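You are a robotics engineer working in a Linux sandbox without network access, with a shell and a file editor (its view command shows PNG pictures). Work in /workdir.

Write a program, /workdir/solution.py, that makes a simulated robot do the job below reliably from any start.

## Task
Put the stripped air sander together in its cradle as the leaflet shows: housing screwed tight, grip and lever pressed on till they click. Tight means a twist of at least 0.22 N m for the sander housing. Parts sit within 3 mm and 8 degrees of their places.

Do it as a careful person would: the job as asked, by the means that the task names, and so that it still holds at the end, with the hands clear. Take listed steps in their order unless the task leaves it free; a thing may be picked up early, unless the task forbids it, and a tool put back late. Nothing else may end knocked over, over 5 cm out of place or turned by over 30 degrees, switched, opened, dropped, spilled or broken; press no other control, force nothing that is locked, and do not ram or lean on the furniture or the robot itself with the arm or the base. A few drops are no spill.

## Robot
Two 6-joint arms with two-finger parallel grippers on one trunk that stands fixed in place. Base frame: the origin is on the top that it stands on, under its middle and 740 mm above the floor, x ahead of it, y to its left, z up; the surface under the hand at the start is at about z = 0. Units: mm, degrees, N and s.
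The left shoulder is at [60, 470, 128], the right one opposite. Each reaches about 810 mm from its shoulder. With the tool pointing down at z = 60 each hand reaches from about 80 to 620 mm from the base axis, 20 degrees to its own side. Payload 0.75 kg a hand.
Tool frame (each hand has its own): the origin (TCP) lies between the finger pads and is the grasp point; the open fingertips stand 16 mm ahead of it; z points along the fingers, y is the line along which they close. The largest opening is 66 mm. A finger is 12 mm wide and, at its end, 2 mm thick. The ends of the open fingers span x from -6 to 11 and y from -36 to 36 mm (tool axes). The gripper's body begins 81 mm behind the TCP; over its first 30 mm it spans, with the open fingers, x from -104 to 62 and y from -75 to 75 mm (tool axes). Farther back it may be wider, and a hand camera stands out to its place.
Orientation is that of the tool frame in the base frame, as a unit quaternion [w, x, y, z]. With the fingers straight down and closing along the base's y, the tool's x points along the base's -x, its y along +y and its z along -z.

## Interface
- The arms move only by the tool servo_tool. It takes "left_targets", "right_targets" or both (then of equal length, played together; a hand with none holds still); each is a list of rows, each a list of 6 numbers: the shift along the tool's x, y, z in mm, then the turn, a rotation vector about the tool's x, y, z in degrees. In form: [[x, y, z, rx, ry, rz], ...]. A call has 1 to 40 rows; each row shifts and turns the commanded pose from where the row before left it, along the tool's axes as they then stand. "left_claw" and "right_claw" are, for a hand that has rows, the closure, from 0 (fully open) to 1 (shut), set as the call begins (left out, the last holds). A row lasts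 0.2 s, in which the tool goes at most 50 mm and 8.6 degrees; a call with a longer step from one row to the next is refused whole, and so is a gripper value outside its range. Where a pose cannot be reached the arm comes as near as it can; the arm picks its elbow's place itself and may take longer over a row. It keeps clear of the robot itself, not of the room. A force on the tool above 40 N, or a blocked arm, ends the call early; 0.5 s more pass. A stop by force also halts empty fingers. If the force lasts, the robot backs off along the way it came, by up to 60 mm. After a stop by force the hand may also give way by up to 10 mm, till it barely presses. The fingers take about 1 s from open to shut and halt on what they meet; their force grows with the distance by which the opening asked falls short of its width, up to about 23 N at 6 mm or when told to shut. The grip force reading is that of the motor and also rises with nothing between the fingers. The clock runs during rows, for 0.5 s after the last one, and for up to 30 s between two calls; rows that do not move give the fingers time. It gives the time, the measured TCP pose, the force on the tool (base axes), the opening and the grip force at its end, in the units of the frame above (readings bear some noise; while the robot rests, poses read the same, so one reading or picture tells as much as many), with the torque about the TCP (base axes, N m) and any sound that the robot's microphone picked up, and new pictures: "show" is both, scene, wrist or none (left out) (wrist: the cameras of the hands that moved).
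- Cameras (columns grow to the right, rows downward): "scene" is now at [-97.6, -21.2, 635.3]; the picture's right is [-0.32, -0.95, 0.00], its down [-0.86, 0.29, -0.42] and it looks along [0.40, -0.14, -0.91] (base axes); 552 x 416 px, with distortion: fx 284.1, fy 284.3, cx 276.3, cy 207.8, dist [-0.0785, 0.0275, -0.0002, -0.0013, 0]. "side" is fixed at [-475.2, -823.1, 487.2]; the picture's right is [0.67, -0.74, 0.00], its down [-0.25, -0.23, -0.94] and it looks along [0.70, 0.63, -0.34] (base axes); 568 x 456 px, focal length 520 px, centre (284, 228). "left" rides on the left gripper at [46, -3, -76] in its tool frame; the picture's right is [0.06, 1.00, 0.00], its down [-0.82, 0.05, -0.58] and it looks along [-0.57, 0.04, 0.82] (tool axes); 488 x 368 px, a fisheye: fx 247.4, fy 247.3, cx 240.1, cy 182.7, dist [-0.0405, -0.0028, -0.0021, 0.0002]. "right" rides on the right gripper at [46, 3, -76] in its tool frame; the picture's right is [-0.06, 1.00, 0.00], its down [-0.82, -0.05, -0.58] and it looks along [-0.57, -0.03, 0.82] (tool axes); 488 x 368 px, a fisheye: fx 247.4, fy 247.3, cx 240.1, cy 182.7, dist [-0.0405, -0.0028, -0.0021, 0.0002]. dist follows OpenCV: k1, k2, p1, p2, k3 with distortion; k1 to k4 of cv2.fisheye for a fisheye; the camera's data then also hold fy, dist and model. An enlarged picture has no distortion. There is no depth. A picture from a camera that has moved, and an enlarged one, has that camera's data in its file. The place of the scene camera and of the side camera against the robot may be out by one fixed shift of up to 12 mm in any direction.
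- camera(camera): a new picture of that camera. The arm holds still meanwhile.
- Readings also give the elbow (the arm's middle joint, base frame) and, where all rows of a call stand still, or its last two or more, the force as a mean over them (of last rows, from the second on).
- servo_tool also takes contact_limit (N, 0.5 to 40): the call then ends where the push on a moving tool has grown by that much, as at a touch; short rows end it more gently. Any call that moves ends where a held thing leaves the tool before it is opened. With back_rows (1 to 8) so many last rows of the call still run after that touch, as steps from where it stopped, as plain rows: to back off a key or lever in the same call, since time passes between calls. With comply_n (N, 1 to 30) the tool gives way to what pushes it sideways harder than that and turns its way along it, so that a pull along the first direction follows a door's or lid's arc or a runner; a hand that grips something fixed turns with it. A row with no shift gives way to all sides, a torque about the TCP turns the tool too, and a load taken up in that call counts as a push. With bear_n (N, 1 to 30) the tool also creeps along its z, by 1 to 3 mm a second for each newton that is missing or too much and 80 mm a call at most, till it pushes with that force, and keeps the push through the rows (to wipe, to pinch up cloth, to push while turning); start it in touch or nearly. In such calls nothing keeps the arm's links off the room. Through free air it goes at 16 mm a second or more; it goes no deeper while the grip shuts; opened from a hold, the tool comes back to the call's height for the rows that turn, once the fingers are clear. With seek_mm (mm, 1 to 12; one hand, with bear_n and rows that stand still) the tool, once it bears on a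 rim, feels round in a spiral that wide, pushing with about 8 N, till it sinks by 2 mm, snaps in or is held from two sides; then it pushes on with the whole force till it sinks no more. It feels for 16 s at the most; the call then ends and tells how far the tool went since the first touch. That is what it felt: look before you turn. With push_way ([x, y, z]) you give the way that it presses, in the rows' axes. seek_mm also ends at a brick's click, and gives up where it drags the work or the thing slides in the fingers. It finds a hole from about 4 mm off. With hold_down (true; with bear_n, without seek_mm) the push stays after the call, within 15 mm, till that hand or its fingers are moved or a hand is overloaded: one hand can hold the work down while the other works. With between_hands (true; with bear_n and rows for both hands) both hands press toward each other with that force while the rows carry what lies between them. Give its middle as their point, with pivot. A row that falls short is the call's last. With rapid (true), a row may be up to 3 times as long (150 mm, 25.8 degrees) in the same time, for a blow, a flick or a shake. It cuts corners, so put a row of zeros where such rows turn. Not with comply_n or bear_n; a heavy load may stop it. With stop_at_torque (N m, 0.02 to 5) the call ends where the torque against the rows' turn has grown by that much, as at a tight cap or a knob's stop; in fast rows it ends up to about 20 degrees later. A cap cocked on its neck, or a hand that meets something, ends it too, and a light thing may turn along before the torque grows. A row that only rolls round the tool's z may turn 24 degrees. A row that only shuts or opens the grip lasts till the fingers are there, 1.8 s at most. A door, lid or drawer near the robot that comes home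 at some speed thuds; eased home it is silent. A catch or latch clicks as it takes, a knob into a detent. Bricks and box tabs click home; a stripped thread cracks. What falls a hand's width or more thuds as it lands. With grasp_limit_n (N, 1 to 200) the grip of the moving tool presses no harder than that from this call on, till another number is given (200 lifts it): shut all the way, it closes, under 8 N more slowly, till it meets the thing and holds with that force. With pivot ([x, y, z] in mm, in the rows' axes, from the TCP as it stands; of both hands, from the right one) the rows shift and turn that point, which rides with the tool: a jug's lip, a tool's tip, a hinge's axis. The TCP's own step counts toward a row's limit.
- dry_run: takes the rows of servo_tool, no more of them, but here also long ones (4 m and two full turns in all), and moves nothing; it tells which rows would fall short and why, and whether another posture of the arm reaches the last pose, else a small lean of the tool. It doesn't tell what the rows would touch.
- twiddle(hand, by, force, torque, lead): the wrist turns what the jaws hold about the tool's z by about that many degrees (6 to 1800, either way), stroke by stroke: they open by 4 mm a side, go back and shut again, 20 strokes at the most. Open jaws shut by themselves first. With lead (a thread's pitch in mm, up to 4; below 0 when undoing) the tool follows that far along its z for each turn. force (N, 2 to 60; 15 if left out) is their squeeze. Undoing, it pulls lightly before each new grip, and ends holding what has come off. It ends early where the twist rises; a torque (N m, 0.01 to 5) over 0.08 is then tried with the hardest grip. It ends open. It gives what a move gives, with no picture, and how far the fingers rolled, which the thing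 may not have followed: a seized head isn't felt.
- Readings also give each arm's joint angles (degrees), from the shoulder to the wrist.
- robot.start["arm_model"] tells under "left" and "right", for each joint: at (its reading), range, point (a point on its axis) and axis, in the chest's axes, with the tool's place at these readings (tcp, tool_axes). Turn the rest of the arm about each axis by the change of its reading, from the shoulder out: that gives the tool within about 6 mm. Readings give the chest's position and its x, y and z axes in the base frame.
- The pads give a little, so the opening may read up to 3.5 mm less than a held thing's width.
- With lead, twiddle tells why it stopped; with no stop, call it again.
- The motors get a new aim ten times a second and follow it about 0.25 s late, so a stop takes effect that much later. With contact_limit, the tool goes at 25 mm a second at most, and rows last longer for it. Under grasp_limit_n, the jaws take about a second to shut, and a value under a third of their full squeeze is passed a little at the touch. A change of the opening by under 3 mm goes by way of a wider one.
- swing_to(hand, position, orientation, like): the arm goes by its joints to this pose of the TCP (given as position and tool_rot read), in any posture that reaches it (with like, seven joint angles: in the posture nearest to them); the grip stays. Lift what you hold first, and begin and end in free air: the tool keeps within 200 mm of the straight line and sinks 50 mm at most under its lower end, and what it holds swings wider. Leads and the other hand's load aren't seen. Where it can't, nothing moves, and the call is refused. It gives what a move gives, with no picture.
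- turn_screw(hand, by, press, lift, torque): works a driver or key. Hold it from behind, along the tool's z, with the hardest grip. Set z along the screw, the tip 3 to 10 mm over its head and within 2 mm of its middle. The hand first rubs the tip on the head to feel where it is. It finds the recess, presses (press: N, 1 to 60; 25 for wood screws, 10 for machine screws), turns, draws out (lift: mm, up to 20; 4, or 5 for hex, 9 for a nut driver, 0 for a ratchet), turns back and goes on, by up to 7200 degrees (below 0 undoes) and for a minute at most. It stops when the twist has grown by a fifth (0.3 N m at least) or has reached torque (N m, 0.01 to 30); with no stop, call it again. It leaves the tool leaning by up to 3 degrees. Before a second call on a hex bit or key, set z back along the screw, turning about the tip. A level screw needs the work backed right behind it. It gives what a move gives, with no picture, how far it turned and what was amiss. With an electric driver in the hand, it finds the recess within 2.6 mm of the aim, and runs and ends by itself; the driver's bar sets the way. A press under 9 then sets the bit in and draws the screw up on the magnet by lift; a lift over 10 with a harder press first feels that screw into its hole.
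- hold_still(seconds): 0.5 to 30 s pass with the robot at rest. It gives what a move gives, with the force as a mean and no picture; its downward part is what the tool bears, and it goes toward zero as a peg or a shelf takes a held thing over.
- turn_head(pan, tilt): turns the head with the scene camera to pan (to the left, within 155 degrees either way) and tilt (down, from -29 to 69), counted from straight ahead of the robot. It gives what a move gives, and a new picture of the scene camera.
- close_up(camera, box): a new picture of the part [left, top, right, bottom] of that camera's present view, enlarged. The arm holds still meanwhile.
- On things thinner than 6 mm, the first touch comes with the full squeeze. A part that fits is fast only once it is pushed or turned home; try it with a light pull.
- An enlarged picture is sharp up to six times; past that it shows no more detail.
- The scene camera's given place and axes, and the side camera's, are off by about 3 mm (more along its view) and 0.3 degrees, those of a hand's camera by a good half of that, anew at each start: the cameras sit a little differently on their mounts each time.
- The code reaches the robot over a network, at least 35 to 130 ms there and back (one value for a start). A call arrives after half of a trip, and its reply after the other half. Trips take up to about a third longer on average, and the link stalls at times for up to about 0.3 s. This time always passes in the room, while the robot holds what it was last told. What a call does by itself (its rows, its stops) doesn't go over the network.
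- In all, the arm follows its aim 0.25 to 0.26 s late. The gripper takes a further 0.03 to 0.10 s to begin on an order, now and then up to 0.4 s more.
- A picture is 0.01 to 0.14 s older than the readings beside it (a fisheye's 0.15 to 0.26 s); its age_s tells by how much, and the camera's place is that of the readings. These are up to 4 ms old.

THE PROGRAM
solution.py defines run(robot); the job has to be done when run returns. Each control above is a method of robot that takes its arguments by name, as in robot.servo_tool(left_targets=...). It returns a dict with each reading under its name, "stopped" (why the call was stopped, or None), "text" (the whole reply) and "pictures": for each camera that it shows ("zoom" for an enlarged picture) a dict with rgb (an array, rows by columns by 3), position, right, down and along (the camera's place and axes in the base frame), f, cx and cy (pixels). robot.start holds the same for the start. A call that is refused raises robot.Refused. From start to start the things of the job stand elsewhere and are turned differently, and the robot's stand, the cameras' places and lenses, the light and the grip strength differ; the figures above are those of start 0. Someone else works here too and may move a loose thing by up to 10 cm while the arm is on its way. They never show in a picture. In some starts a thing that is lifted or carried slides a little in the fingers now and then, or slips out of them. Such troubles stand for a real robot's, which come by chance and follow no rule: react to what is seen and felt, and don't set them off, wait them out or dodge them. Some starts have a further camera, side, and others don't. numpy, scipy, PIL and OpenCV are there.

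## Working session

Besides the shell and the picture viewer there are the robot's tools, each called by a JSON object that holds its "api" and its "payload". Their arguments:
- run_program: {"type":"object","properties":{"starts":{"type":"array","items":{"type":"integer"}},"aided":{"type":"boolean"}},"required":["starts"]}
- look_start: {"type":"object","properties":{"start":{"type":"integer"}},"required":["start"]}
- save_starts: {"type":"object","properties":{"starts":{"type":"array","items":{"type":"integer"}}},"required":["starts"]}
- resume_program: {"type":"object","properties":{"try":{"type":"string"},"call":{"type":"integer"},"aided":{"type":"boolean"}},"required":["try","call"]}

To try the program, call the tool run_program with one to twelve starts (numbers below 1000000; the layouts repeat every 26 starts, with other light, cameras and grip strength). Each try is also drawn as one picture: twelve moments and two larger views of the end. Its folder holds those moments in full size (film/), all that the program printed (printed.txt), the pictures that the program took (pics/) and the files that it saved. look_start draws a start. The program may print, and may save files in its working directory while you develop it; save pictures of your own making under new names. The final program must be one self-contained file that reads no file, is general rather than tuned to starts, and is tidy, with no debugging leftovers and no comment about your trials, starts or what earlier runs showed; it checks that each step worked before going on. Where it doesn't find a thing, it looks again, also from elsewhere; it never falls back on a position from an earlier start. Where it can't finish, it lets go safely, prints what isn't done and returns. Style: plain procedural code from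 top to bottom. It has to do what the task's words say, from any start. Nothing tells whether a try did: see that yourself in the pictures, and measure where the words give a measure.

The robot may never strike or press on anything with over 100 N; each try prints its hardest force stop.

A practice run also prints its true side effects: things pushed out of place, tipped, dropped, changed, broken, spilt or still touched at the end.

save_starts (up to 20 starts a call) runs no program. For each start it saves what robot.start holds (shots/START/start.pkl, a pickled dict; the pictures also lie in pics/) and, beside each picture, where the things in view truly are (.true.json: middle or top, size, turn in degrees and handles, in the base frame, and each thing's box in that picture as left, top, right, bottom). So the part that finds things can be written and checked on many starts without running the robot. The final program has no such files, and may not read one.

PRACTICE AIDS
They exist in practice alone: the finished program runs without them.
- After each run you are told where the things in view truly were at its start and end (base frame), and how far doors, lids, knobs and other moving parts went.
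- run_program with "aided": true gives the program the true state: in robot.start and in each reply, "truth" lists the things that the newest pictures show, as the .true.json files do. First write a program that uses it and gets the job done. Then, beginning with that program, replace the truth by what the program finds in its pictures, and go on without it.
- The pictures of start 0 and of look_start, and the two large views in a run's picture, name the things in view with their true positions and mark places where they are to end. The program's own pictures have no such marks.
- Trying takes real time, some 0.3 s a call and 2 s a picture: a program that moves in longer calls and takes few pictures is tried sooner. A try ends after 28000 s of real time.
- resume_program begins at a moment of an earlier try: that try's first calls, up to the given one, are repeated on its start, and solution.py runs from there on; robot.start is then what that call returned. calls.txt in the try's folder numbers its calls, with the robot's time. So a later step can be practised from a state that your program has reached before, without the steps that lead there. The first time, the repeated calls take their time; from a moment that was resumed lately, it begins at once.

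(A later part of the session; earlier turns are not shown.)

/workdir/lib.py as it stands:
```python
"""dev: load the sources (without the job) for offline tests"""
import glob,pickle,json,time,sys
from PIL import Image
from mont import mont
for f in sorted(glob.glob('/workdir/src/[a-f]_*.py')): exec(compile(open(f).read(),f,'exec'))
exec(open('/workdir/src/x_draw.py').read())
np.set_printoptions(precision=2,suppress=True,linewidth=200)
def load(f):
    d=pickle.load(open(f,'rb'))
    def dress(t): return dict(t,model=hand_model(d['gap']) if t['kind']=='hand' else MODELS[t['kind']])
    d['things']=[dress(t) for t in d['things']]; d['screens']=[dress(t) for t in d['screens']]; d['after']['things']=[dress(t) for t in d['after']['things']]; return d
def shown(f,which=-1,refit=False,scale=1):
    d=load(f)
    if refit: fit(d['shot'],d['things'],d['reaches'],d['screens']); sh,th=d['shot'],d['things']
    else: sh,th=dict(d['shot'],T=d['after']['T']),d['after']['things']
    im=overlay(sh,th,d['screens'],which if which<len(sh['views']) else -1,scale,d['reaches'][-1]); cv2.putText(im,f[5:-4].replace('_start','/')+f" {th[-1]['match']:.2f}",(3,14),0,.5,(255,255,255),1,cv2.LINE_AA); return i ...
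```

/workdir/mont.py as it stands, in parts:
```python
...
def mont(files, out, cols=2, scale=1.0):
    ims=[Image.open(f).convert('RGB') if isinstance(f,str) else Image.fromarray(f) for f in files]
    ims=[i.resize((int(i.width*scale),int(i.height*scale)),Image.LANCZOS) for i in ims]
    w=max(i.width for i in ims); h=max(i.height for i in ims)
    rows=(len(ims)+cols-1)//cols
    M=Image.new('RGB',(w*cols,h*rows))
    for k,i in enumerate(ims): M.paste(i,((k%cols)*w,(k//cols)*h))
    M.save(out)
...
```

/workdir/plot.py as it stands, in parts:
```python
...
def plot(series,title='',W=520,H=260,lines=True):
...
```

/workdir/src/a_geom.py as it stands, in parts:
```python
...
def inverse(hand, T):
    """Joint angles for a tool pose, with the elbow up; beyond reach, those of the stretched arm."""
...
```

```bash
cd /workdir && cat src/x_draw.py mont.py plot.py && ls shots/0 shots/0/* runs/006_start0 runs/016* | head -100 && cat start0/pics/000_scene.true.json 2>/dev/null | head -50; ls start0/pics
```

```text
def overlay(shot, things, screens=(), which=-1, scale=1, reach=.7):
    view=shot['views'][which]; im=cv2.resize(view['rgb'],None,fx=scale,fy=scale,interpolation=cv2.INTER_CUBIC)
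    for t in things:
        P,Tn,col,_=visible_edges(t,shot['T'][:3,3],[*things,*screens])
        if len(P)<3: continue
        miss,rate,sc,inside,good=find_edges(view,shot['T'],P,Tn,col,reach); ok=good&(abs(miss)<2.2*(.06+.35/sc))
        for u,i,o in zip(project(view,shot['T'],P),inside,ok):
            if i: cv2.circle(im,tuple(int(x) for x in ((u+.5)*scale-.5)*16),14,(0,255,0) if o else (255,0,255),-1,cv2.LINE_AA,4)
    return im
import sys
from PIL import Image
def mont(files, out, cols=2, scale=1.0):
    ims=[Image.open(f).convert('RGB') if isinstance(f,str) else Image.fromarray(f) for f in files]
    ims=[i.resize((int(i.width*scale),int(i.height*scale)),Image.LANCZOS) for i in ims]
    w=max(i.width for i in ims); h=max(i.height for i in ims)
    rows=(len(ims)+cols-1)//cols
    M=Image.new('RGB',(w*cols,h*rows))
    for k,i in enumerate(ims): M.paste(i,((k%cols)*w,(k//cols)*h))
    M.save(out)
if __name__=='__main__':
    mont(sys.argv[4:], sys.argv[1], int(sys.argv[2]), float(sys.argv[3]))
import numpy as np, cv2
from mont import mont
COL=[(0,0,200),(220,100,0),(0,150,0),(200,0,0),(150,0,150),(0,150,150)]
def plot(series,title='',W=520,H=260,lines=True):
    im=np.full((H,W,3),255,np.uint8)
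    S=[(np.arange(len(s)),np.asarray(s,float)) if not isinstance(s,tuple) else (np.asarray(s[0],float),np.asarray(s[1],float)) for s in series]
    X=np.concatenate([s[0] for s in S]);Y=np.concatenate([s[1] for s in S]); x0,x1,y0,y1=np.nanmin(X),np.nanmax(X),np.nanmin(Y),np.nanmax(Y)+1e-9
    f=lambda x,y:(int(45+(x-x0)/(x1-x0+1e-9)*(W-55)),int(H-20-(y-y0)/(y1-y0)*(H-40)))
    for (a,b,isy) in((y0,y1,1),(x0,x1,0)):
        st=10**np.floor(np.log10((b-a+1e-9)/3)); st*=5 if (b-a)/st>15 else 2 if (b-a)/st>8 else 1
        for v in np.arange(np.ceil(a/st),np.floor(b/st)+1)*st:
            if isy: cv2.line(im,f(x0,v),f(x1,v),(220,220,220)); cv2.putText(im,f'{v:.3g}',(2,f(x0,v)[1]+4),0,.38,(0,0,0),1,16)
            else: cv2.line(im,f(v,y0),f(v,y1),(220,220,220)); cv2.putText(im,f'{v:.3g}',(f(v,y0)[0]-8,H-5),0,.38,(0,0,0),1,16)
    for k,(x,y) in enumerate(S):
        P=[f(a,b) for a,b in zip(x,y) if np.isfinite(b)]
        for p in P: cv2.circle(im,p,2,COL[k%6],-1,16)
        if lines is True or (lines and k in lines):
            for p,q in zip(P,P[1:]): cv2.line(im,p,q,COL[k%6],1,16)
    cv2.putText(im,title,(50,13),0,.45,(0,0,0),1,16); return im
shots/0/start.pkl

runs/006_start0:
F0a.png
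F0b.png
F1a.png
F1b.png
F2a.png
F2b.png
F3a.png
F3b.png
F4a.png
F4b.png
F5a.png
F5b.png
F6a.png
F6b.png
H0a.png
H1a.png
H2a.png
L0a.png
L1a.png
L2a.png
L3a.png
V0a.png
V0b.png
V1a.png
V1b.png
V2a.png
V2b.png
calls.txt
film
film.png
log.pkl
pics
printed.txt
sf0.png
sf1.png
solution.py

runs/016_start0:
calls.txt
drives.pkl
film
film.png
log.pkl
pics
printed.txt
solution.py

shots/0:
pics
start.pkl

shots/0/pics:
000_left.json
000_left.png
000_left.true.json
000_right.json
000_right.png
000_right.true.json
000_scene.json
000_scene.png
000_scene.true.json
000_side.json
000_side.png
000_side.true.json
000_left.json
000_left.png
000_right.json
000_right.png
000_scene.json
000_scene.png
000_side.json
000_side.png
```

View /workdir/start0/pics/000_scene.png

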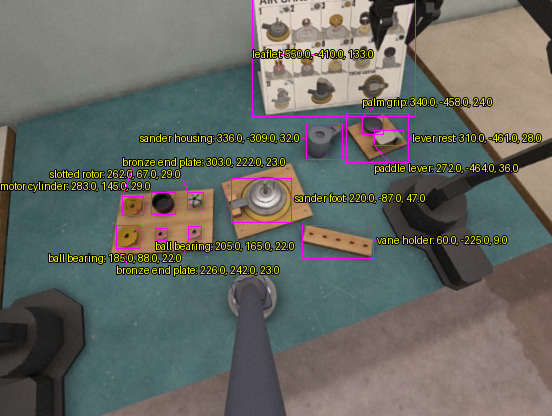

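```bash
cd /workdir && python3 mont.py tmp/a.png 3 1.0 runs/006_start0/H0a.png runs/006_start0/H1a.png runs/006_start0/H2a.png runs/006_start0/L0a.png runs/006_start0/L1a.png runs/006_start0/L2a.png && python3 mont.py tmp/b.png 3 1.0 runs/006_start0/L3a.png runs/006_start0/V0a.png runs/006_start0/V0b.png runs/006_start0/V1b.png runs/006_start0/V2b.png runs/006_start0/F1a.png; cat shots/0/pics/000_scene.true.json | python3 -c "
import json,sys
for t in json.load(sys.stdin): print(t)"; cat ba.py; cat t4.py
```

```text
time_s
things
"""dev tool: joint fit of model dimensions and camera poses"""
from devlib import *
from scipy.optimize import least_squares
def T_(R=np.eye(3),p=(0,0,0)):
    T=np.eye(4); T[:3,:3]=R; T[:3,3]=p; return T
def camT(c): 
    R=np.stack([c['right'],c['down'],c['along']],1); U,_,V=np.linalg.svd(R); return T_(U@V,c['position'])
def proj(c,T,P):
    d=(P-T[:3,3])@T[:3,:3]
    return project(dict(c,position=np.zeros(3),right=np.array([1.,0,0]),down=np.array([0,1.,0]),along=np.array([0,0,1.])),d)
def circ(r,z,c=(0,0),n=72):
    a=np.linspace(0,2*np.pi,n,endpoint=False); return np.stack([c[0]+r*np.cos(a),c[1]+r*np.sin(a),0*a+z],1),np.stack([-np.sin(a),np.cos(a),0*a],1)
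def poly(pts,n=20,closed=True):
    pts=np.array(pts,float); P=[];Tn=[]
    for a,b in zip(pts,np.roll(pts,-1,0) if closed else pts[1:]):
        t=np.linspace(.08,.92,n)[:,None]; P.append(a+(b-a)*t); Tn.append(np.tile((b-a)/np.linalg.norm(b-a),(n,1)))
    return np.vstack(P),np.vstack(Tn)
def rect(x0,x1,y0,y1,z,n=20): return poly([[x0,y0,z],[x1,y0,z],[x1,y1,z],[x0,y1,z]],n)
def draw(c,T,model,scale=2,extra=None):
    im=cv2.resize(c['rgb'],None,fx=scale,fy=scale,interpolation=cv2.INTER_CUBIC)
    for e in model:
        P=e[0]; ok=((P-T[:3,3])@T[:3,2])>5
        for u in proj(c,T,P[ok]):
            if np.abs(u).max()<2000: cv2.circle(im,tuple(int(x) for x in ((u+.5-OFF)*scale-.5)*16),12,(255,0,255),-1,cv2.LINE_AA,4)
    return im
OFF=0.5
def search(c,T,e,L,sig=1.0):
    """e=(P,tangent,weights rgb or None); returns offset to strongest edge along outward normal"""
    P,Tn,w=e[:3]
    u=proj(c,T,P); t=proj(c,T,P+.05*Tn)-u; t/=np.linalg.norm(t,axis=1)[:,None]; n=np.stack([-t[:,1],t[:,0]],1)
    key=('b',sig)
    if key not in c: c[key]=cv2.GaussianBlur(c['rgb'].astype(np.float32),(0,0),sig)
    s=np.arange(-L-1,L+1.01,.5); prof=0
    for k in (-1.5,0,1.5):
        g=(u[:,None]+s[None,:,None]*n[:,None]+k*t[:,None]-OFF).astype(np.float32)
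        prof=prof+cv2.remap(c[key],g[...,0],g[...,1],cv2.INTER_CUBIC,borderMode=cv2.BORDER_REPLICATE)/3
    d=prof[:,2:]-prof[:,:-2]; s=s[1:-1]
    G=np.linalg.norm(d,axis=2) if w is None else -(d@np.array(w,float))
    Gw=G*np.exp(-.5*(s/L)**2); i=np.clip(Gw.argmax(1),1,len(s)-2); r=np.arange(len(i))
    a,b,cc=G[r,i-1],G[r,i],G[r,i+1]; off=s[i]+.5*np.clip(.5*(a-cc)/np.minimum(a-2*b+cc,-1e-6),-1,1)
    H,W=c['rgb'].shape[:2]
    ok=(b>3)&(i>1)&(i<len(s)-2)&(u[:,0]>3)&(u[:,1]>3)&(u[:,0]<W-4)&(u[:,1]<H-4)&(((P-T[:3,3])@T[:3,2])>5)
    return u+off[:,None]*n,n,ok
def bundle(groups,mk,par,free,ranges,fixpose=(),verbose=True,fs=.5):
    """groups: list of [T, [cams]]"""
    for L in ranges:
        obs=[]; C0=[g[0][:3,3].copy() for g in groups]
        for gi,(T,cams) in enumerate(groups):
            for c in cams:
                for ei,e in enumerate(mk(par,C0[gi])):
                    u,n,ok=search(c,T,e,L,max(.8,L/8))
                    if len(e)>3: ok&=e[3]
                    obs.append((gi,c,ei,u[ok],n[ok],ok))
        mov=[g for g in range(len(groups)) if g not in fixpose]
        def unpack(x):
            p=dict(par); p.update({k:par[k]+x[i] for i,k in enumerate(free)}); Ts=[g[0] for g in groups]
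            for j,g in enumerate(mov):
                y=x[len(free)+6*j:][:6]; Ts[g]=T_(rv(y[3:]),y[:3])@Ts[g]
            return p,Ts
        def res(x):
            p,Ts=unpack(x); M=[mk(p,C) for C in C0]
            return np.concatenate([((proj(c,Ts[gi],M[gi][ei][0][ok])-u)*n).sum(1) for gi,c,ei,u,n,ok in obs]+[x*.02])
        x=np.zeros(len(free)+6*len(mov))
        for it in range(2):
            r0=res(x); J=np.stack([(res(x+1e-3*d)-r0)/1e-3 for d in np.eye(len(x))],1); dx=np.zeros(len(x))
            for k in range(12):
                r=r0+J@dx; w=1/(1+(r/max(fs,L/5))**2)**2 if k else np.ones(len(r)); w[-len(x):]=1
                dx=-np.linalg.solve((J.T*w)@J,(J.T*w)@r0)
            x+=dx
        r=res(x); par,Ts=unpack(x)
        for g,T in zip(groups,Ts): g[0]=T
        if verbose: print('L',L,'n',len(r),'med',np.median(np.abs(r)).round(3),'inl',(np.abs(r)<.7).mean().round(2))
    return par
def groups_of(run,prefix):
    LOG=pickle.load(open(f'runs/{run}/log.pkl','rb')); G={}
    for tag,h,cmd,r in LOG:
        if tag[0] in prefix and tag[1].isdigit():
            c=r['pictures'].get('zoom') or r['pictures'][h]
            G.setdefault(tag[:2],dict(cams=[],r=r,h=h))['cams'].append(c)
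    return G

def sil(r,z0,z1,C,c=(0,0),n=12):
    d=np.array(C[:2])-c; a=np.arctan2(d[1],d[0]); b=np.arccos(min(1,r/np.linalg.norm(d))); P=[];T=[]
    for s in (1,-1):
        z=np.linspace(z0,z1,n); P.append(np.stack([0*z+c[0]+r*np.cos(a+s*b),0*z+c[1]+r*np.sin(a+s*b),z],1)); T.append(np.tile([0,0,s*1.],(n,1)))
    return np.vstack(P),np.vstack(T)
def facing(P,C,c=(0,0),thr=0):
    n=P[:,:2]-c; n=n/np.linalg.norm(n,axis=1)[:,None]; v=C-P; v=v/np.linalg.norm(v,axis=1)[:,None]
    return (n*v[:,:2]).sum(1)
def ortho(c,T,x0,x1,y0,y1,z,ppm=12,grid=5,F=np.eye(4)):
    X,Y=np.meshgrid(np.arange(x0,x1,1/ppm),np.arange(y1,y0,-1/ppm)); P=np.stack([X,Y,0*X+z],-1).reshape(-1,3)@F[:3,:3].T+F[:3,3]
    u=(proj(c,T,P)-OFF).reshape(X.shape+(2,)).astype(np.float32); im=cv2.remap(c['rgb'],u[...,0],u[...,1],cv2.INTER_CUBIC)
    if grid:
        for x in np.arange(np.ceil(x0/grid),x1/grid)*grid:
            for y in np.arange(np.ceil(y0/grid),y1/grid)*grid:
                cv2.drawMarker(im,(int(round((x-x0)*ppm)),int(round((y1-y)*ppm))),(255,0,255) if x and y else (0,255,255),0,5)
    return im
from ba import *
from mont import mont
G=groups_of('006_start0','F')
TF=T_(rz(-90),[220,-100,0])
def mk(p,C): return [rect(-p['a'],p['a'],-p['b'],p['b'],p['h'],40)+([1,0,-.5],), circ(p['rp'],p['zp'],(p['x'],p['y']),120)+([.5,.5,-.7],)]
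par=dict(a=95,b=80,h=12,rp=61.6,zp=10.7,x=0,y=0,rb=26,zb=48,rk=14.5,rs=5,zs=94,rt=4,xp=20.5,yp=0,rpin=2,zpin=85,rpt=1,rsk=52,zsk=27)
gs=[[np.linalg.inv(TF)@camT(g['cams'][0]),g['cams'][:1]] for g in G.values()]
bundle(gs,lambda p,C:mk(p,C)[:1],par,[],[30,20,10,6])
bundle(gs,mk,par,[],[6,4])
for g,h in zip(gs,G.values()): g[1]=h['cams']
par=bundle(gs,mk,par,['rp','zp'],[8,5,3,3]); print(par)
def mk2(p,C):
    return [circ(p['rb'],p['zb'])+(None,),circ(p['rk'],p['zb'],n=48)+(None,),circ(p['rt'],p['zs'],n=24)+(None,),sil(p['rs'],55,90,C)+(None,),
      sil(p['rpin'],55,80,C,(p['xp'],p['yp']))+(None,),circ(p['rpt'],p['zpin'],(p['xp'],p['yp']),12)+(None,)]
g2=[[g[0],g[1][2:]] for g in gs]
par=bundle(g2,mk2,par,['rb','zb','rk','rs','zs','rt','xp','yp','rpin','zpin','rpt'],[8,5,4,3,3],fixpose=range(9)); print({k:round(float(v),2) for k,v in par.items()})
ims=[]
for (T,cams),g in zip(gs,G.values()):
    ims.append(draw(cams[2],T,mk(par,T[:3,3])+mk2(par,T[:3,3]),1))
    Tr=camT(cams[0]); Tt=TF@T; p,R=pose(g['r'],'right'); E=Tt@np.linalg.inv(Tr)
    print(joints(g['r'],'right'),'dTCP',E[:3,:3]@p+E[:3,3]-p,'dR',vr(E[:3,:3]),'in tool',R.T@vr(E[:3,:3]))
mont(ims[1:],'tmp/a.png',3,1.2)
pickle.dump((gs,par),open('tmp/F.pkl','wb'))
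```

View /workdir/tmp/a.png

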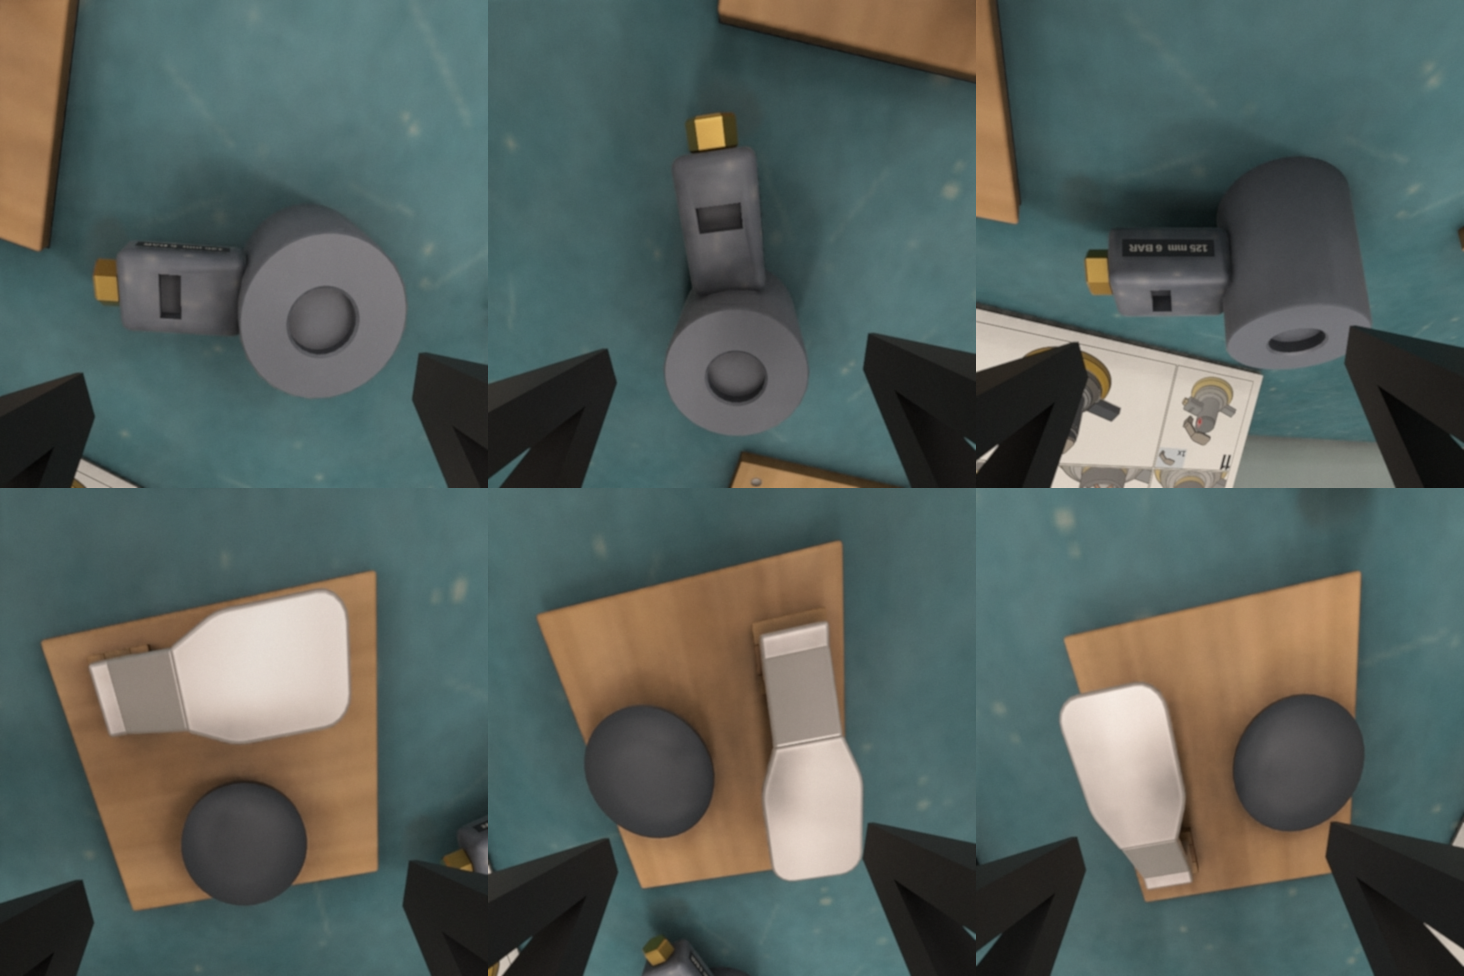

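View /workdir/tmp/b.png

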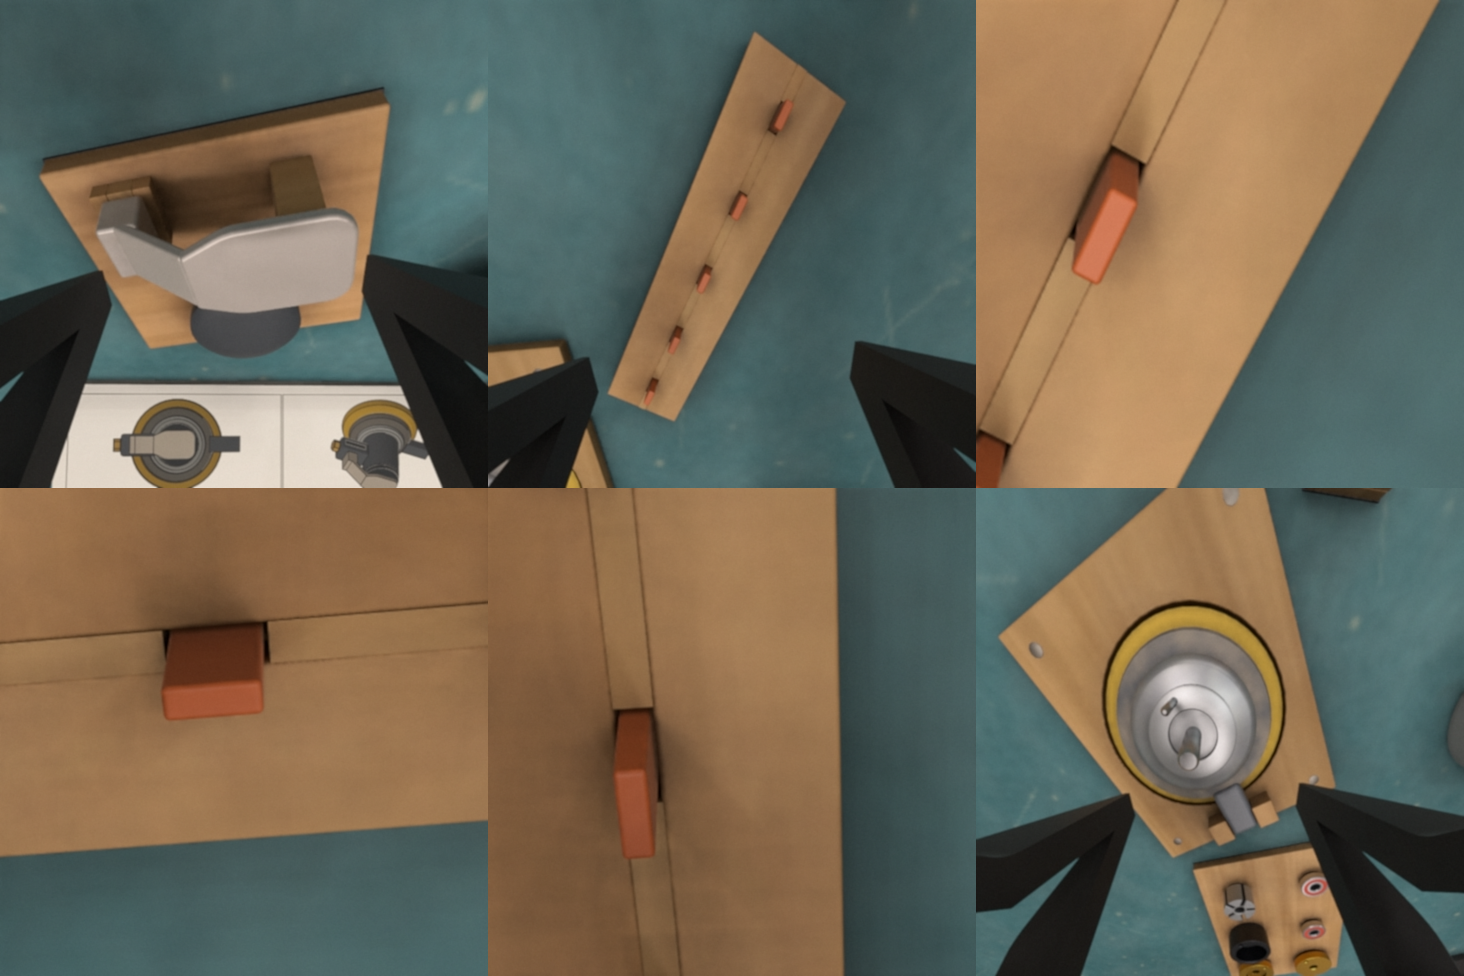

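```bash
cd /workdir && python3 -c "
import json,glob
for t in json.load(open('shots/0/pics/000_scene.true.json'))['things']: print(t)
for k in range(13):
    d={}
    for f in glob.glob(f'shots/{k}/pics/*.true.json'):
        for t in json.load(open(f))['things']:
            d.setdefault(t['name'],t)
    print(k,[(n.split()[-1],[round(x) for x in t['middle'][:2]],round(t.get('turn',0))) for n,t in d.items() if n in('sander housing','lever rest','vane holder','sander foot','parts tray','motor cylinder','leaflet')])
"
```

```text
{'name': 'ball bearing', 'centre': [185.0, 88.0, 22.0], 'size': [28.0, 28.0, 8.0], 'yaw': -105.0, 'tilt': 0, 'foot_top_z': [18.0, 26.0], 'box': [188, 226, 201, 239]}
{'name': 'ball bearing', 'centre': [205.0, 165.0, 22.0], 'size': [28.0, 28.0, 8.0], 'yaw': -105.0, 'tilt': 0, 'foot_top_z': [18.0, 26.0], 'box': [155, 228, 167, 240]}
{'name': 'bronze end plate', 'centre': [226.0, 242.0, 23.0], 'size': [50.0, 50.0, 9.0], 'yaw': -75.0, 'tilt': 180, 'foot_top_z': [18.0, 27.0], 'box': [116, 225, 139, 248]}
{'name': 'motor cylinder', 'centre': [283.0, 145.0, 29.0], 'size': [50.0, 50.0, 22.0], 'yaw': -80.0, 'tilt': 0, 'foot_top_z': [18.0, 40.0], 'box': [151, 192, 175, 214]}
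{'name': 'slotted rotor', 'centre': [262.0, 67.0, 29.0], 'size': [32.0, 32.0, 22.0], 'yaw': -95.0, 'tilt': 0, 'foot_top_z': [18.0, 40.0], 'box': [187, 192, 203, 209]}
{'name': 'bronze end plate', 'centre': [303.0, 222.0, 23.0], 'size': [50.0, 50.0, 9.0], 'yaw': -145.0, 'tilt': 0, 'foot_top_z': [18.0, 27.0], 'box': [122, 196, 143, 215]}
{'name': 'rotor vane', 'centre': [94.0, -171.0, 21.0], 'size': [9.0, 3.0, 21.0], 'yaw': -122.0, 'tilt': 0, 'foot_top_z': [10.0, 31.0]}
{'name': 'sander housing', 'centre': [336.0, -309.0, 32.0], 'size': [116.0, 60.0, 64.0], 'yaw': -68.0, 'tilt': 0, 'foot_top_z': [0.0, 64.0], 'box': [306, 123, 342, 159]}
{'name': 'palm grip', 'centre': [340.0, -458.0, 24.0], 'size': [58.0, 58.0, 19.0], 'yaw': -84.0, 'tilt': 0, 'foot_top_z': [14.0, 33.0], 'box': [362, 116, 383, 134]}
{'name': 'paddle lever', 'centre': [272.0, -464.0, 36.0], 'size': [88.0, 38.0, 48.0], 'yaw': -84.0, 'tilt': 0, 'foot_top_z': [13.0, 60.0], 'box': [374, 130, 403, 145]}
{'name': 'lever rest', 'centre': [310.0, -461.0, 28.0], 'size': [130.0, 120.0, 55.0], 'yaw': -84.0, 'tilt': 0, 'foot_top_z': [0.0, 55.0], 'box': [346, 113, 408, 162]}
{'name': 'leaflet', 'centre': [550.0, -410.0, 133.0], 'size': [420.0, 193.0, 265.0], 'yaw': -100.0, 'tilt': 0, 'foot_top_z': [0.0, 265.0], 'box': [252, -8, 415, 116]}
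{'name': 'sander foot', 'centre': [220.0, -87.0, 47.0], 'size': [151.0, 126.0, 94.0], 'yaw': -90.0, 'tilt': 0, 'foot_top_z': [0.0, 94.0], 'box': [231, 178, 291, 222]}
{'name': 'vane holder', 'centre': [60.0, -225.0, 9.0], 'size': [160.0, 40.0, 17.0], 'yaw': -122.0, 'tilt': 0, 'foot_top_z': [0.0, 17.0], 'box': [302, 225, 373, 258]}Traceback (most recent call last):
  File "<string>", line 9, in <module>
    print(k,[(n.split()[-1],[round(x) for x in t['middle'][:2]],round(t.get('turn',0))) for n,t in d.items() if n in('sander housing','lever rest','vane holder','sander foot','parts tray','motor cylinder','leaflet')])
                                               ~^^^^^^^^^^
KeyError: 'middle'
```

```bash
cd /workdir && python3 -c "
import json,glob
for k in range(13):
    d={}
    for f in glob.glob(f'shots/{k}/pics/*.true.json'):
        for t in json.load(open(f))['things']:
            d.setdefault(t['name'],t)
    print(k,[(n.split()[-1],[round(x) for x in t['centre'][:2]],round(t.get('yaw',0))) for n,t in sorted(d.items()) if n in('sander housing','lever rest','vane holder','sander foot','parts tray','motor cylinder','leaflet')])
"; cat runs/016_start0/calls.txt | head -20
```

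```text
0 [('leaflet', [550, -410], -100), ('rest', [310, -461], -84), ('cylinder', [283, 145], -80), ('foot', [220, -87], -90), ('housing', [336, -309], -68), ('holder', [60, -225], -122)]
1 [('leaflet', [593, -390], -104), ('rest', [274, -484], -88), ('cylinder', [340, 170], -52), ('housing', [358, -322], -59), ('holder', [93, -295], -86)]
2 [('leaflet', [583, -495], -83), ('rest', [375, -454], -78), ('cylinder', [337, 165], -76), ('housing', [397, -249], -112)]
3 [('cylinder', [331, 183], -71), ('foot', [270, -37], -90), ('housing', [329, -290], -94)]
4 [('leaflet', [513, -427], -98), ('cylinder', [349, 230], -55), ('housing', [313, -280], -84), ('holder', [171, -258], -96)]
5 [('leaflet', [528, -495], -89), ('cylinder', [339, 161], -85), ('housing', [361, -199], -75), ('holder', [249, -279], -110)]
6 [('cylinder', [339, 242], -66), ('foot', [270, -38], -90), ('housing', [324, -268], -90)]
7 [('cylinder', [351, 226], -66), ('foot', [270, -38], -90), ('housing', [345, -280], -73)]
8 [('leaflet', [546, -435], -88), ('rest', [312, -499], -78), ('cylinder', [193, 196], -52), ('housing', [357, -234], -92), ('holder', [94, -235], -101)]
9 [('cylinder', [259, 232], -53), ('foot', [270, -38], -90), ('housing', [288, -230], -80)]
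10 [('rest', [356, -438], -80), ('cylinder', [285, 210], -83), ('foot', [270, -38], -90), ('housing', [375, -270], -81)]
11 [('rest', [366, -481], -88), ('cylinder', [360, 153], -73), ('housing', [360, -258], -101), ('holder', [135, -302], -127)]
12 [('cylinder', [238, 200], -59), ('foot', [270, -38], -90), ('housing', [325, -218], -62)]
1 1.0 s swing_to
2 3.2 s swing_to
3 4.4 s servo_tool
4 5.3 s servo_tool
5 6.3 s servo_tool
6 7.3 s servo_tool
7 8.3 s servo_tool
8 9.3 s servo_tool
9 10.3 s servo_tool
10 11.3 s servo_tool
11 12.2 s servo_tool
12 13.2 s servo_tool
13 14.2 s servo_tool
14 15.2 s servo_tool
15 16.2 s servo_tool
16 17.2 s servo_tool
17 18.2 s servo_tool
18 19.2 s servo_tool
19 20.3 s servo_tool
20 21.2 s servo_tool
```

```bash
cd /workdir && for r in 014 015 016; do echo == $r; sed -n '/^def run(robot)/,/^import pickle/p' runs/${r}_start*/solution.py | head -24; done; cat t15.py
```

```text
== 014
def run(robot):
    left,right=new_arm(robot,'left'),new_arm(robot,'right')
    swing(right,PARKED['right']); arm=left
    swing(arm,tool_at([270,-100,130],-70,21))
    for roll in(0,3):
        for j,d in((0,.025),(2,.05),(4,.05)):
            for s in(1,-1):
                aim=arm['aim'].copy(); aim[j]+=s*1.2; send(arm,[aim]); q0=arm['q'].copy(); out=[]
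                for k in range(12):
                    aim=aim.copy(); aim[j]+=s*d; aim[5]+=roll*(-1)**k; send(arm,[aim]); out.append(arm['q']-q0)
                out=np.array(out); print(roll,j,s,out[:,j],'lag',(arm['q']-aim)[:5],'others',np.ptp(out,axis=0)[:5])

import pickle, time, base64, zlib
def run(robot):
    t0=time.time()
    try: _run(Spy(robot))
    finally:
        pickle.dump(DEV['log'],open('drives.pkl','wb')); print('real time',round(time.time()-t0),'calls',DEV['calls']); print('='*1600)
== 015
def run(robot):
    left,right=new_arm(robot,'left'),new_arm(robot,'right')
    swing(right,PARKED['right']); arm=left; rng=np.random.default_rng(0); LOG=[]
    for mode in('rows','rows','rows','swing'):
        swing(arm,tool_at([270,100,330],-60,15))
        aim=arm['aim']+2; send(arm,[aim])
        for k in range(22):
            aim=aim+rng.uniform(.5,1.,6)*[.7,.5,1,1,1,1]*[1,1,1,1,1,1]
            if mode=='rows': send(arm,[aim,aim])
            else:
                told=forward('left',aim); x,y,z,w=Rotation.from_matrix(told[:3,:3]).as_quat()
                note(arm,robot.swing_to(hand='left',position=told[:3,3].tolist(),orientation=[w,x,y,z],like=np.insert(aim,2,0).tolist())); arm['told']=told
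            LOG.append((mode,arm['told'].copy(),arm['q'].copy(),{k:v for k,v in DEV['last'].items() if k!='pictures'}))
    pickle.dump(LOG,open('log.pkl','wb'))

import pickle, time, base64, zlib
def run(robot):
    t0=time.time()
    try: _run(Spy(robot))
    finally:
        pickle.dump(DEV['log'],open('drives.pkl','wb')); print('real time',round(time.time()-t0),'calls',DEV['calls']); print(' '*1500+'.')
== 016
def run(robot):
    left,right=new_arm(robot,'left'),new_arm(robot,'right')
    swing(right,PARKED['right']); arm=left; LOG=[]
    def go(mode,aim):
        if mode=='rows': send(arm,[aim,aim])
        else:
            told=forward('left',aim); x,y,z,w=Rotation.from_matrix(told[:3,:3]).as_quat()
            note(arm,robot.swing_to(hand='left',position=told[:3,3].tolist(),orientation=[w,x,y,z],like=np.insert(aim,2,0).tolist())); arm['told']=told
    for mode in('rows','swing'):
        swing(arm,tool_at([270,-100,200],-70,25))
        aim=arm['aim']+2; go(mode,aim)
        for k in range(40):
            aim=aim+np.array([.015,.015,.03,.04,.04,.04])*(1 if k<20 else 2.5); go(mode,aim)
            LOG.append((mode,arm['told'].copy(),arm['q'].copy(),{k:v for k,v in DEV['last'].items() if k!='pictures'}))
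    pickle.dump(LOG,open('log.pkl','wb'))

import pickle, time, base64, zlib
def run(robot):
    t0=time.time()
    try: _run(Spy(robot))
    finally:
        pickle.dump(DEV['log'],open('drives.pkl','wb')); print('real time',round(time.time()-t0),'calls',DEV['calls']); print('\n'*1500+'.')
from lib import *
L=pickle.load(open('runs/016_start0/log.pkl','rb'))
for s in (slice(40,80),slice(0,40)):
    D=L[s]; Q=np.array([l[2] for l in D]); A=np.array([inverse('left',l[1]) for l in D]); dQ=np.diff(Q,axis=0)
    for k in range(1,30):
        r=D[k][3]; print(k,(dQ[k-1]).round(2),D[k][1][:3,3].round(1),Rotation.from_matrix(D[k][1][:3,:3]).as_quat().round(4).tolist(),round(r['time_s']-D[k-1][3]['time_s'],1))
    print()
```

```bash
cd /workdir && cat > t16.py <<'E'
from lib import *
from plot import plot
L=pickle.load(open('runs/016_start0/log.pkl','rb'))
ims=[]
for j in range(6):
    S=[]
    for s in (slice(0,40),slice(40,80)):
        D=L[s]; Q=np.array([l[2] for l in D]); A=np.array([inverse('left',l[1]) for l in D])
        S.append((A[:,j],Q[:,j]-A[:,j]))
    ims.append(plot(S,f'q{j+1}-cmd vs cmd (blue rows, orange swing)'))
mont(ims,'tmp/a.png',3,1)
E
python3 t16.py; cat runs/014_start*/printed.txt | head -14
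```

```text
0 0 1 [0.06 0.06 0.27 0.27 0.27 0.32 0.35 0.36 0.37 0.38 0.48 0.49] lag [-0.21  0.85  0.67 -0.19 -0.07] others [0.43 0.12 0.13 0.19 0.23]
0 0 -1 [-0.08 -0.09 -0.1  -0.11 -0.11 -0.11 -0.2  -0.21 -0.28 -0.28 -0.29 -0.3 ] lag [ 0.44  0.9   0.49 -0.3   0.23] others [0.22 0.1  0.17 0.01 0.06]
0 2 1 [0.07 0.08 0.45 0.47 0.98 1.08 1.19 1.09 1.08 1.07 1.06 1.01] lag [0.16 0.96 0.4  0.1  0.35] others [0.18 0.09 1.12 0.32 0.73]
0 2 -1 [-0.01 -0.01 -0.02 -0.03 -0.01 -0.01 -0.32 -0.33 -0.34 -0.52 -0.73 -0.74] lag [ 0.13  1.06  0.07 -0.01  0.83] others [0.06 0.07 0.73 0.12 0.81]
0 4 1 [ 0.01  0.01  0.02  0.02 -0.21 -0.21  0.6   0.58  0.6   0.6   0.6   0.5 ] lag [ 0.11  1.1   0.4  -0.11  0.13] others [0.03 0.04 0.6  0.11 0.81]
0 4 -1 [ 0.02 -0.1  -0.1  -0.1  -0.1  -1.04 -1.11 -1.04 -1.04 -1.02 -0.96 -0.94] lag [ 0.1   1.22  0.27 -0.08  0.5 ] others [0.04 0.08 0.57 0.19 1.12]
3 0 1 [0.13 0.14 0.14 0.15 0.17 0.17 0.16 0.18 0.28 0.31 0.31 0.33] lag [-0.27  1.3   0.58 -0.11 -0.18] others [0.2  0.05 0.49 0.42 0.61]
3 0 -1 [-0.05 -0.06 -0.07 -0.07 -0.08 -0.1  -0.12 -0.14 -0.19 -0.17 -0.23 -0.25] lag [0.28 1.18 0.57 0.01 0.31] others [0.2  0.11 0.49 0.22 0.61]
3 2 1 [0.2  0.36 0.29 0.34 0.58 0.54 0.53 0.45 0.49 0.76 0.88 0.97] lag [ 0.18  1.25  0.38 -0.19 -0.07] others [0.08 0.1  0.77 0.39 0.68]
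3 2 -1 [-0.31 -0.29 -0.34 -0.32 -0.39 -0.44 -0.44 -0.51 -0.64 -0.83 -0.81 -0.91] lag [ 0.14  1.19  0.48 -0.1   0.32] others [0.04 0.05 0.62 0.29 0.51]
3 4 1 [-0.29  0.08 -0.01 -0.01 -0.02  0.42  0.69  0.31  0.7   0.41  0.51  0.55] lag [0.08 1.24 0.41 0.01 0.27] others [0.08 0.08 0.59 0.23 0.99]
3 4 -1 [ 0.   -0.12 -0.15 -0.18 -0.66 -0.49  0.03 -0.38 -0.6  -0.67 -0.88 -0.51] lag [0.09 1.24 0.33 0.01 0.4 ] others [0.03 0.05 0.47 0.3  0.92]
real time 129 calls 158
================================================================================================================================================================================================================================================================================================================================================================================================================================================================================================================================================================================================================================================================================================================================================================================================================================================================================================================================================================================================================================================================================================================================================================================================================================================================================================================================================================================================================================================================================================================================================================================================================================================================
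```

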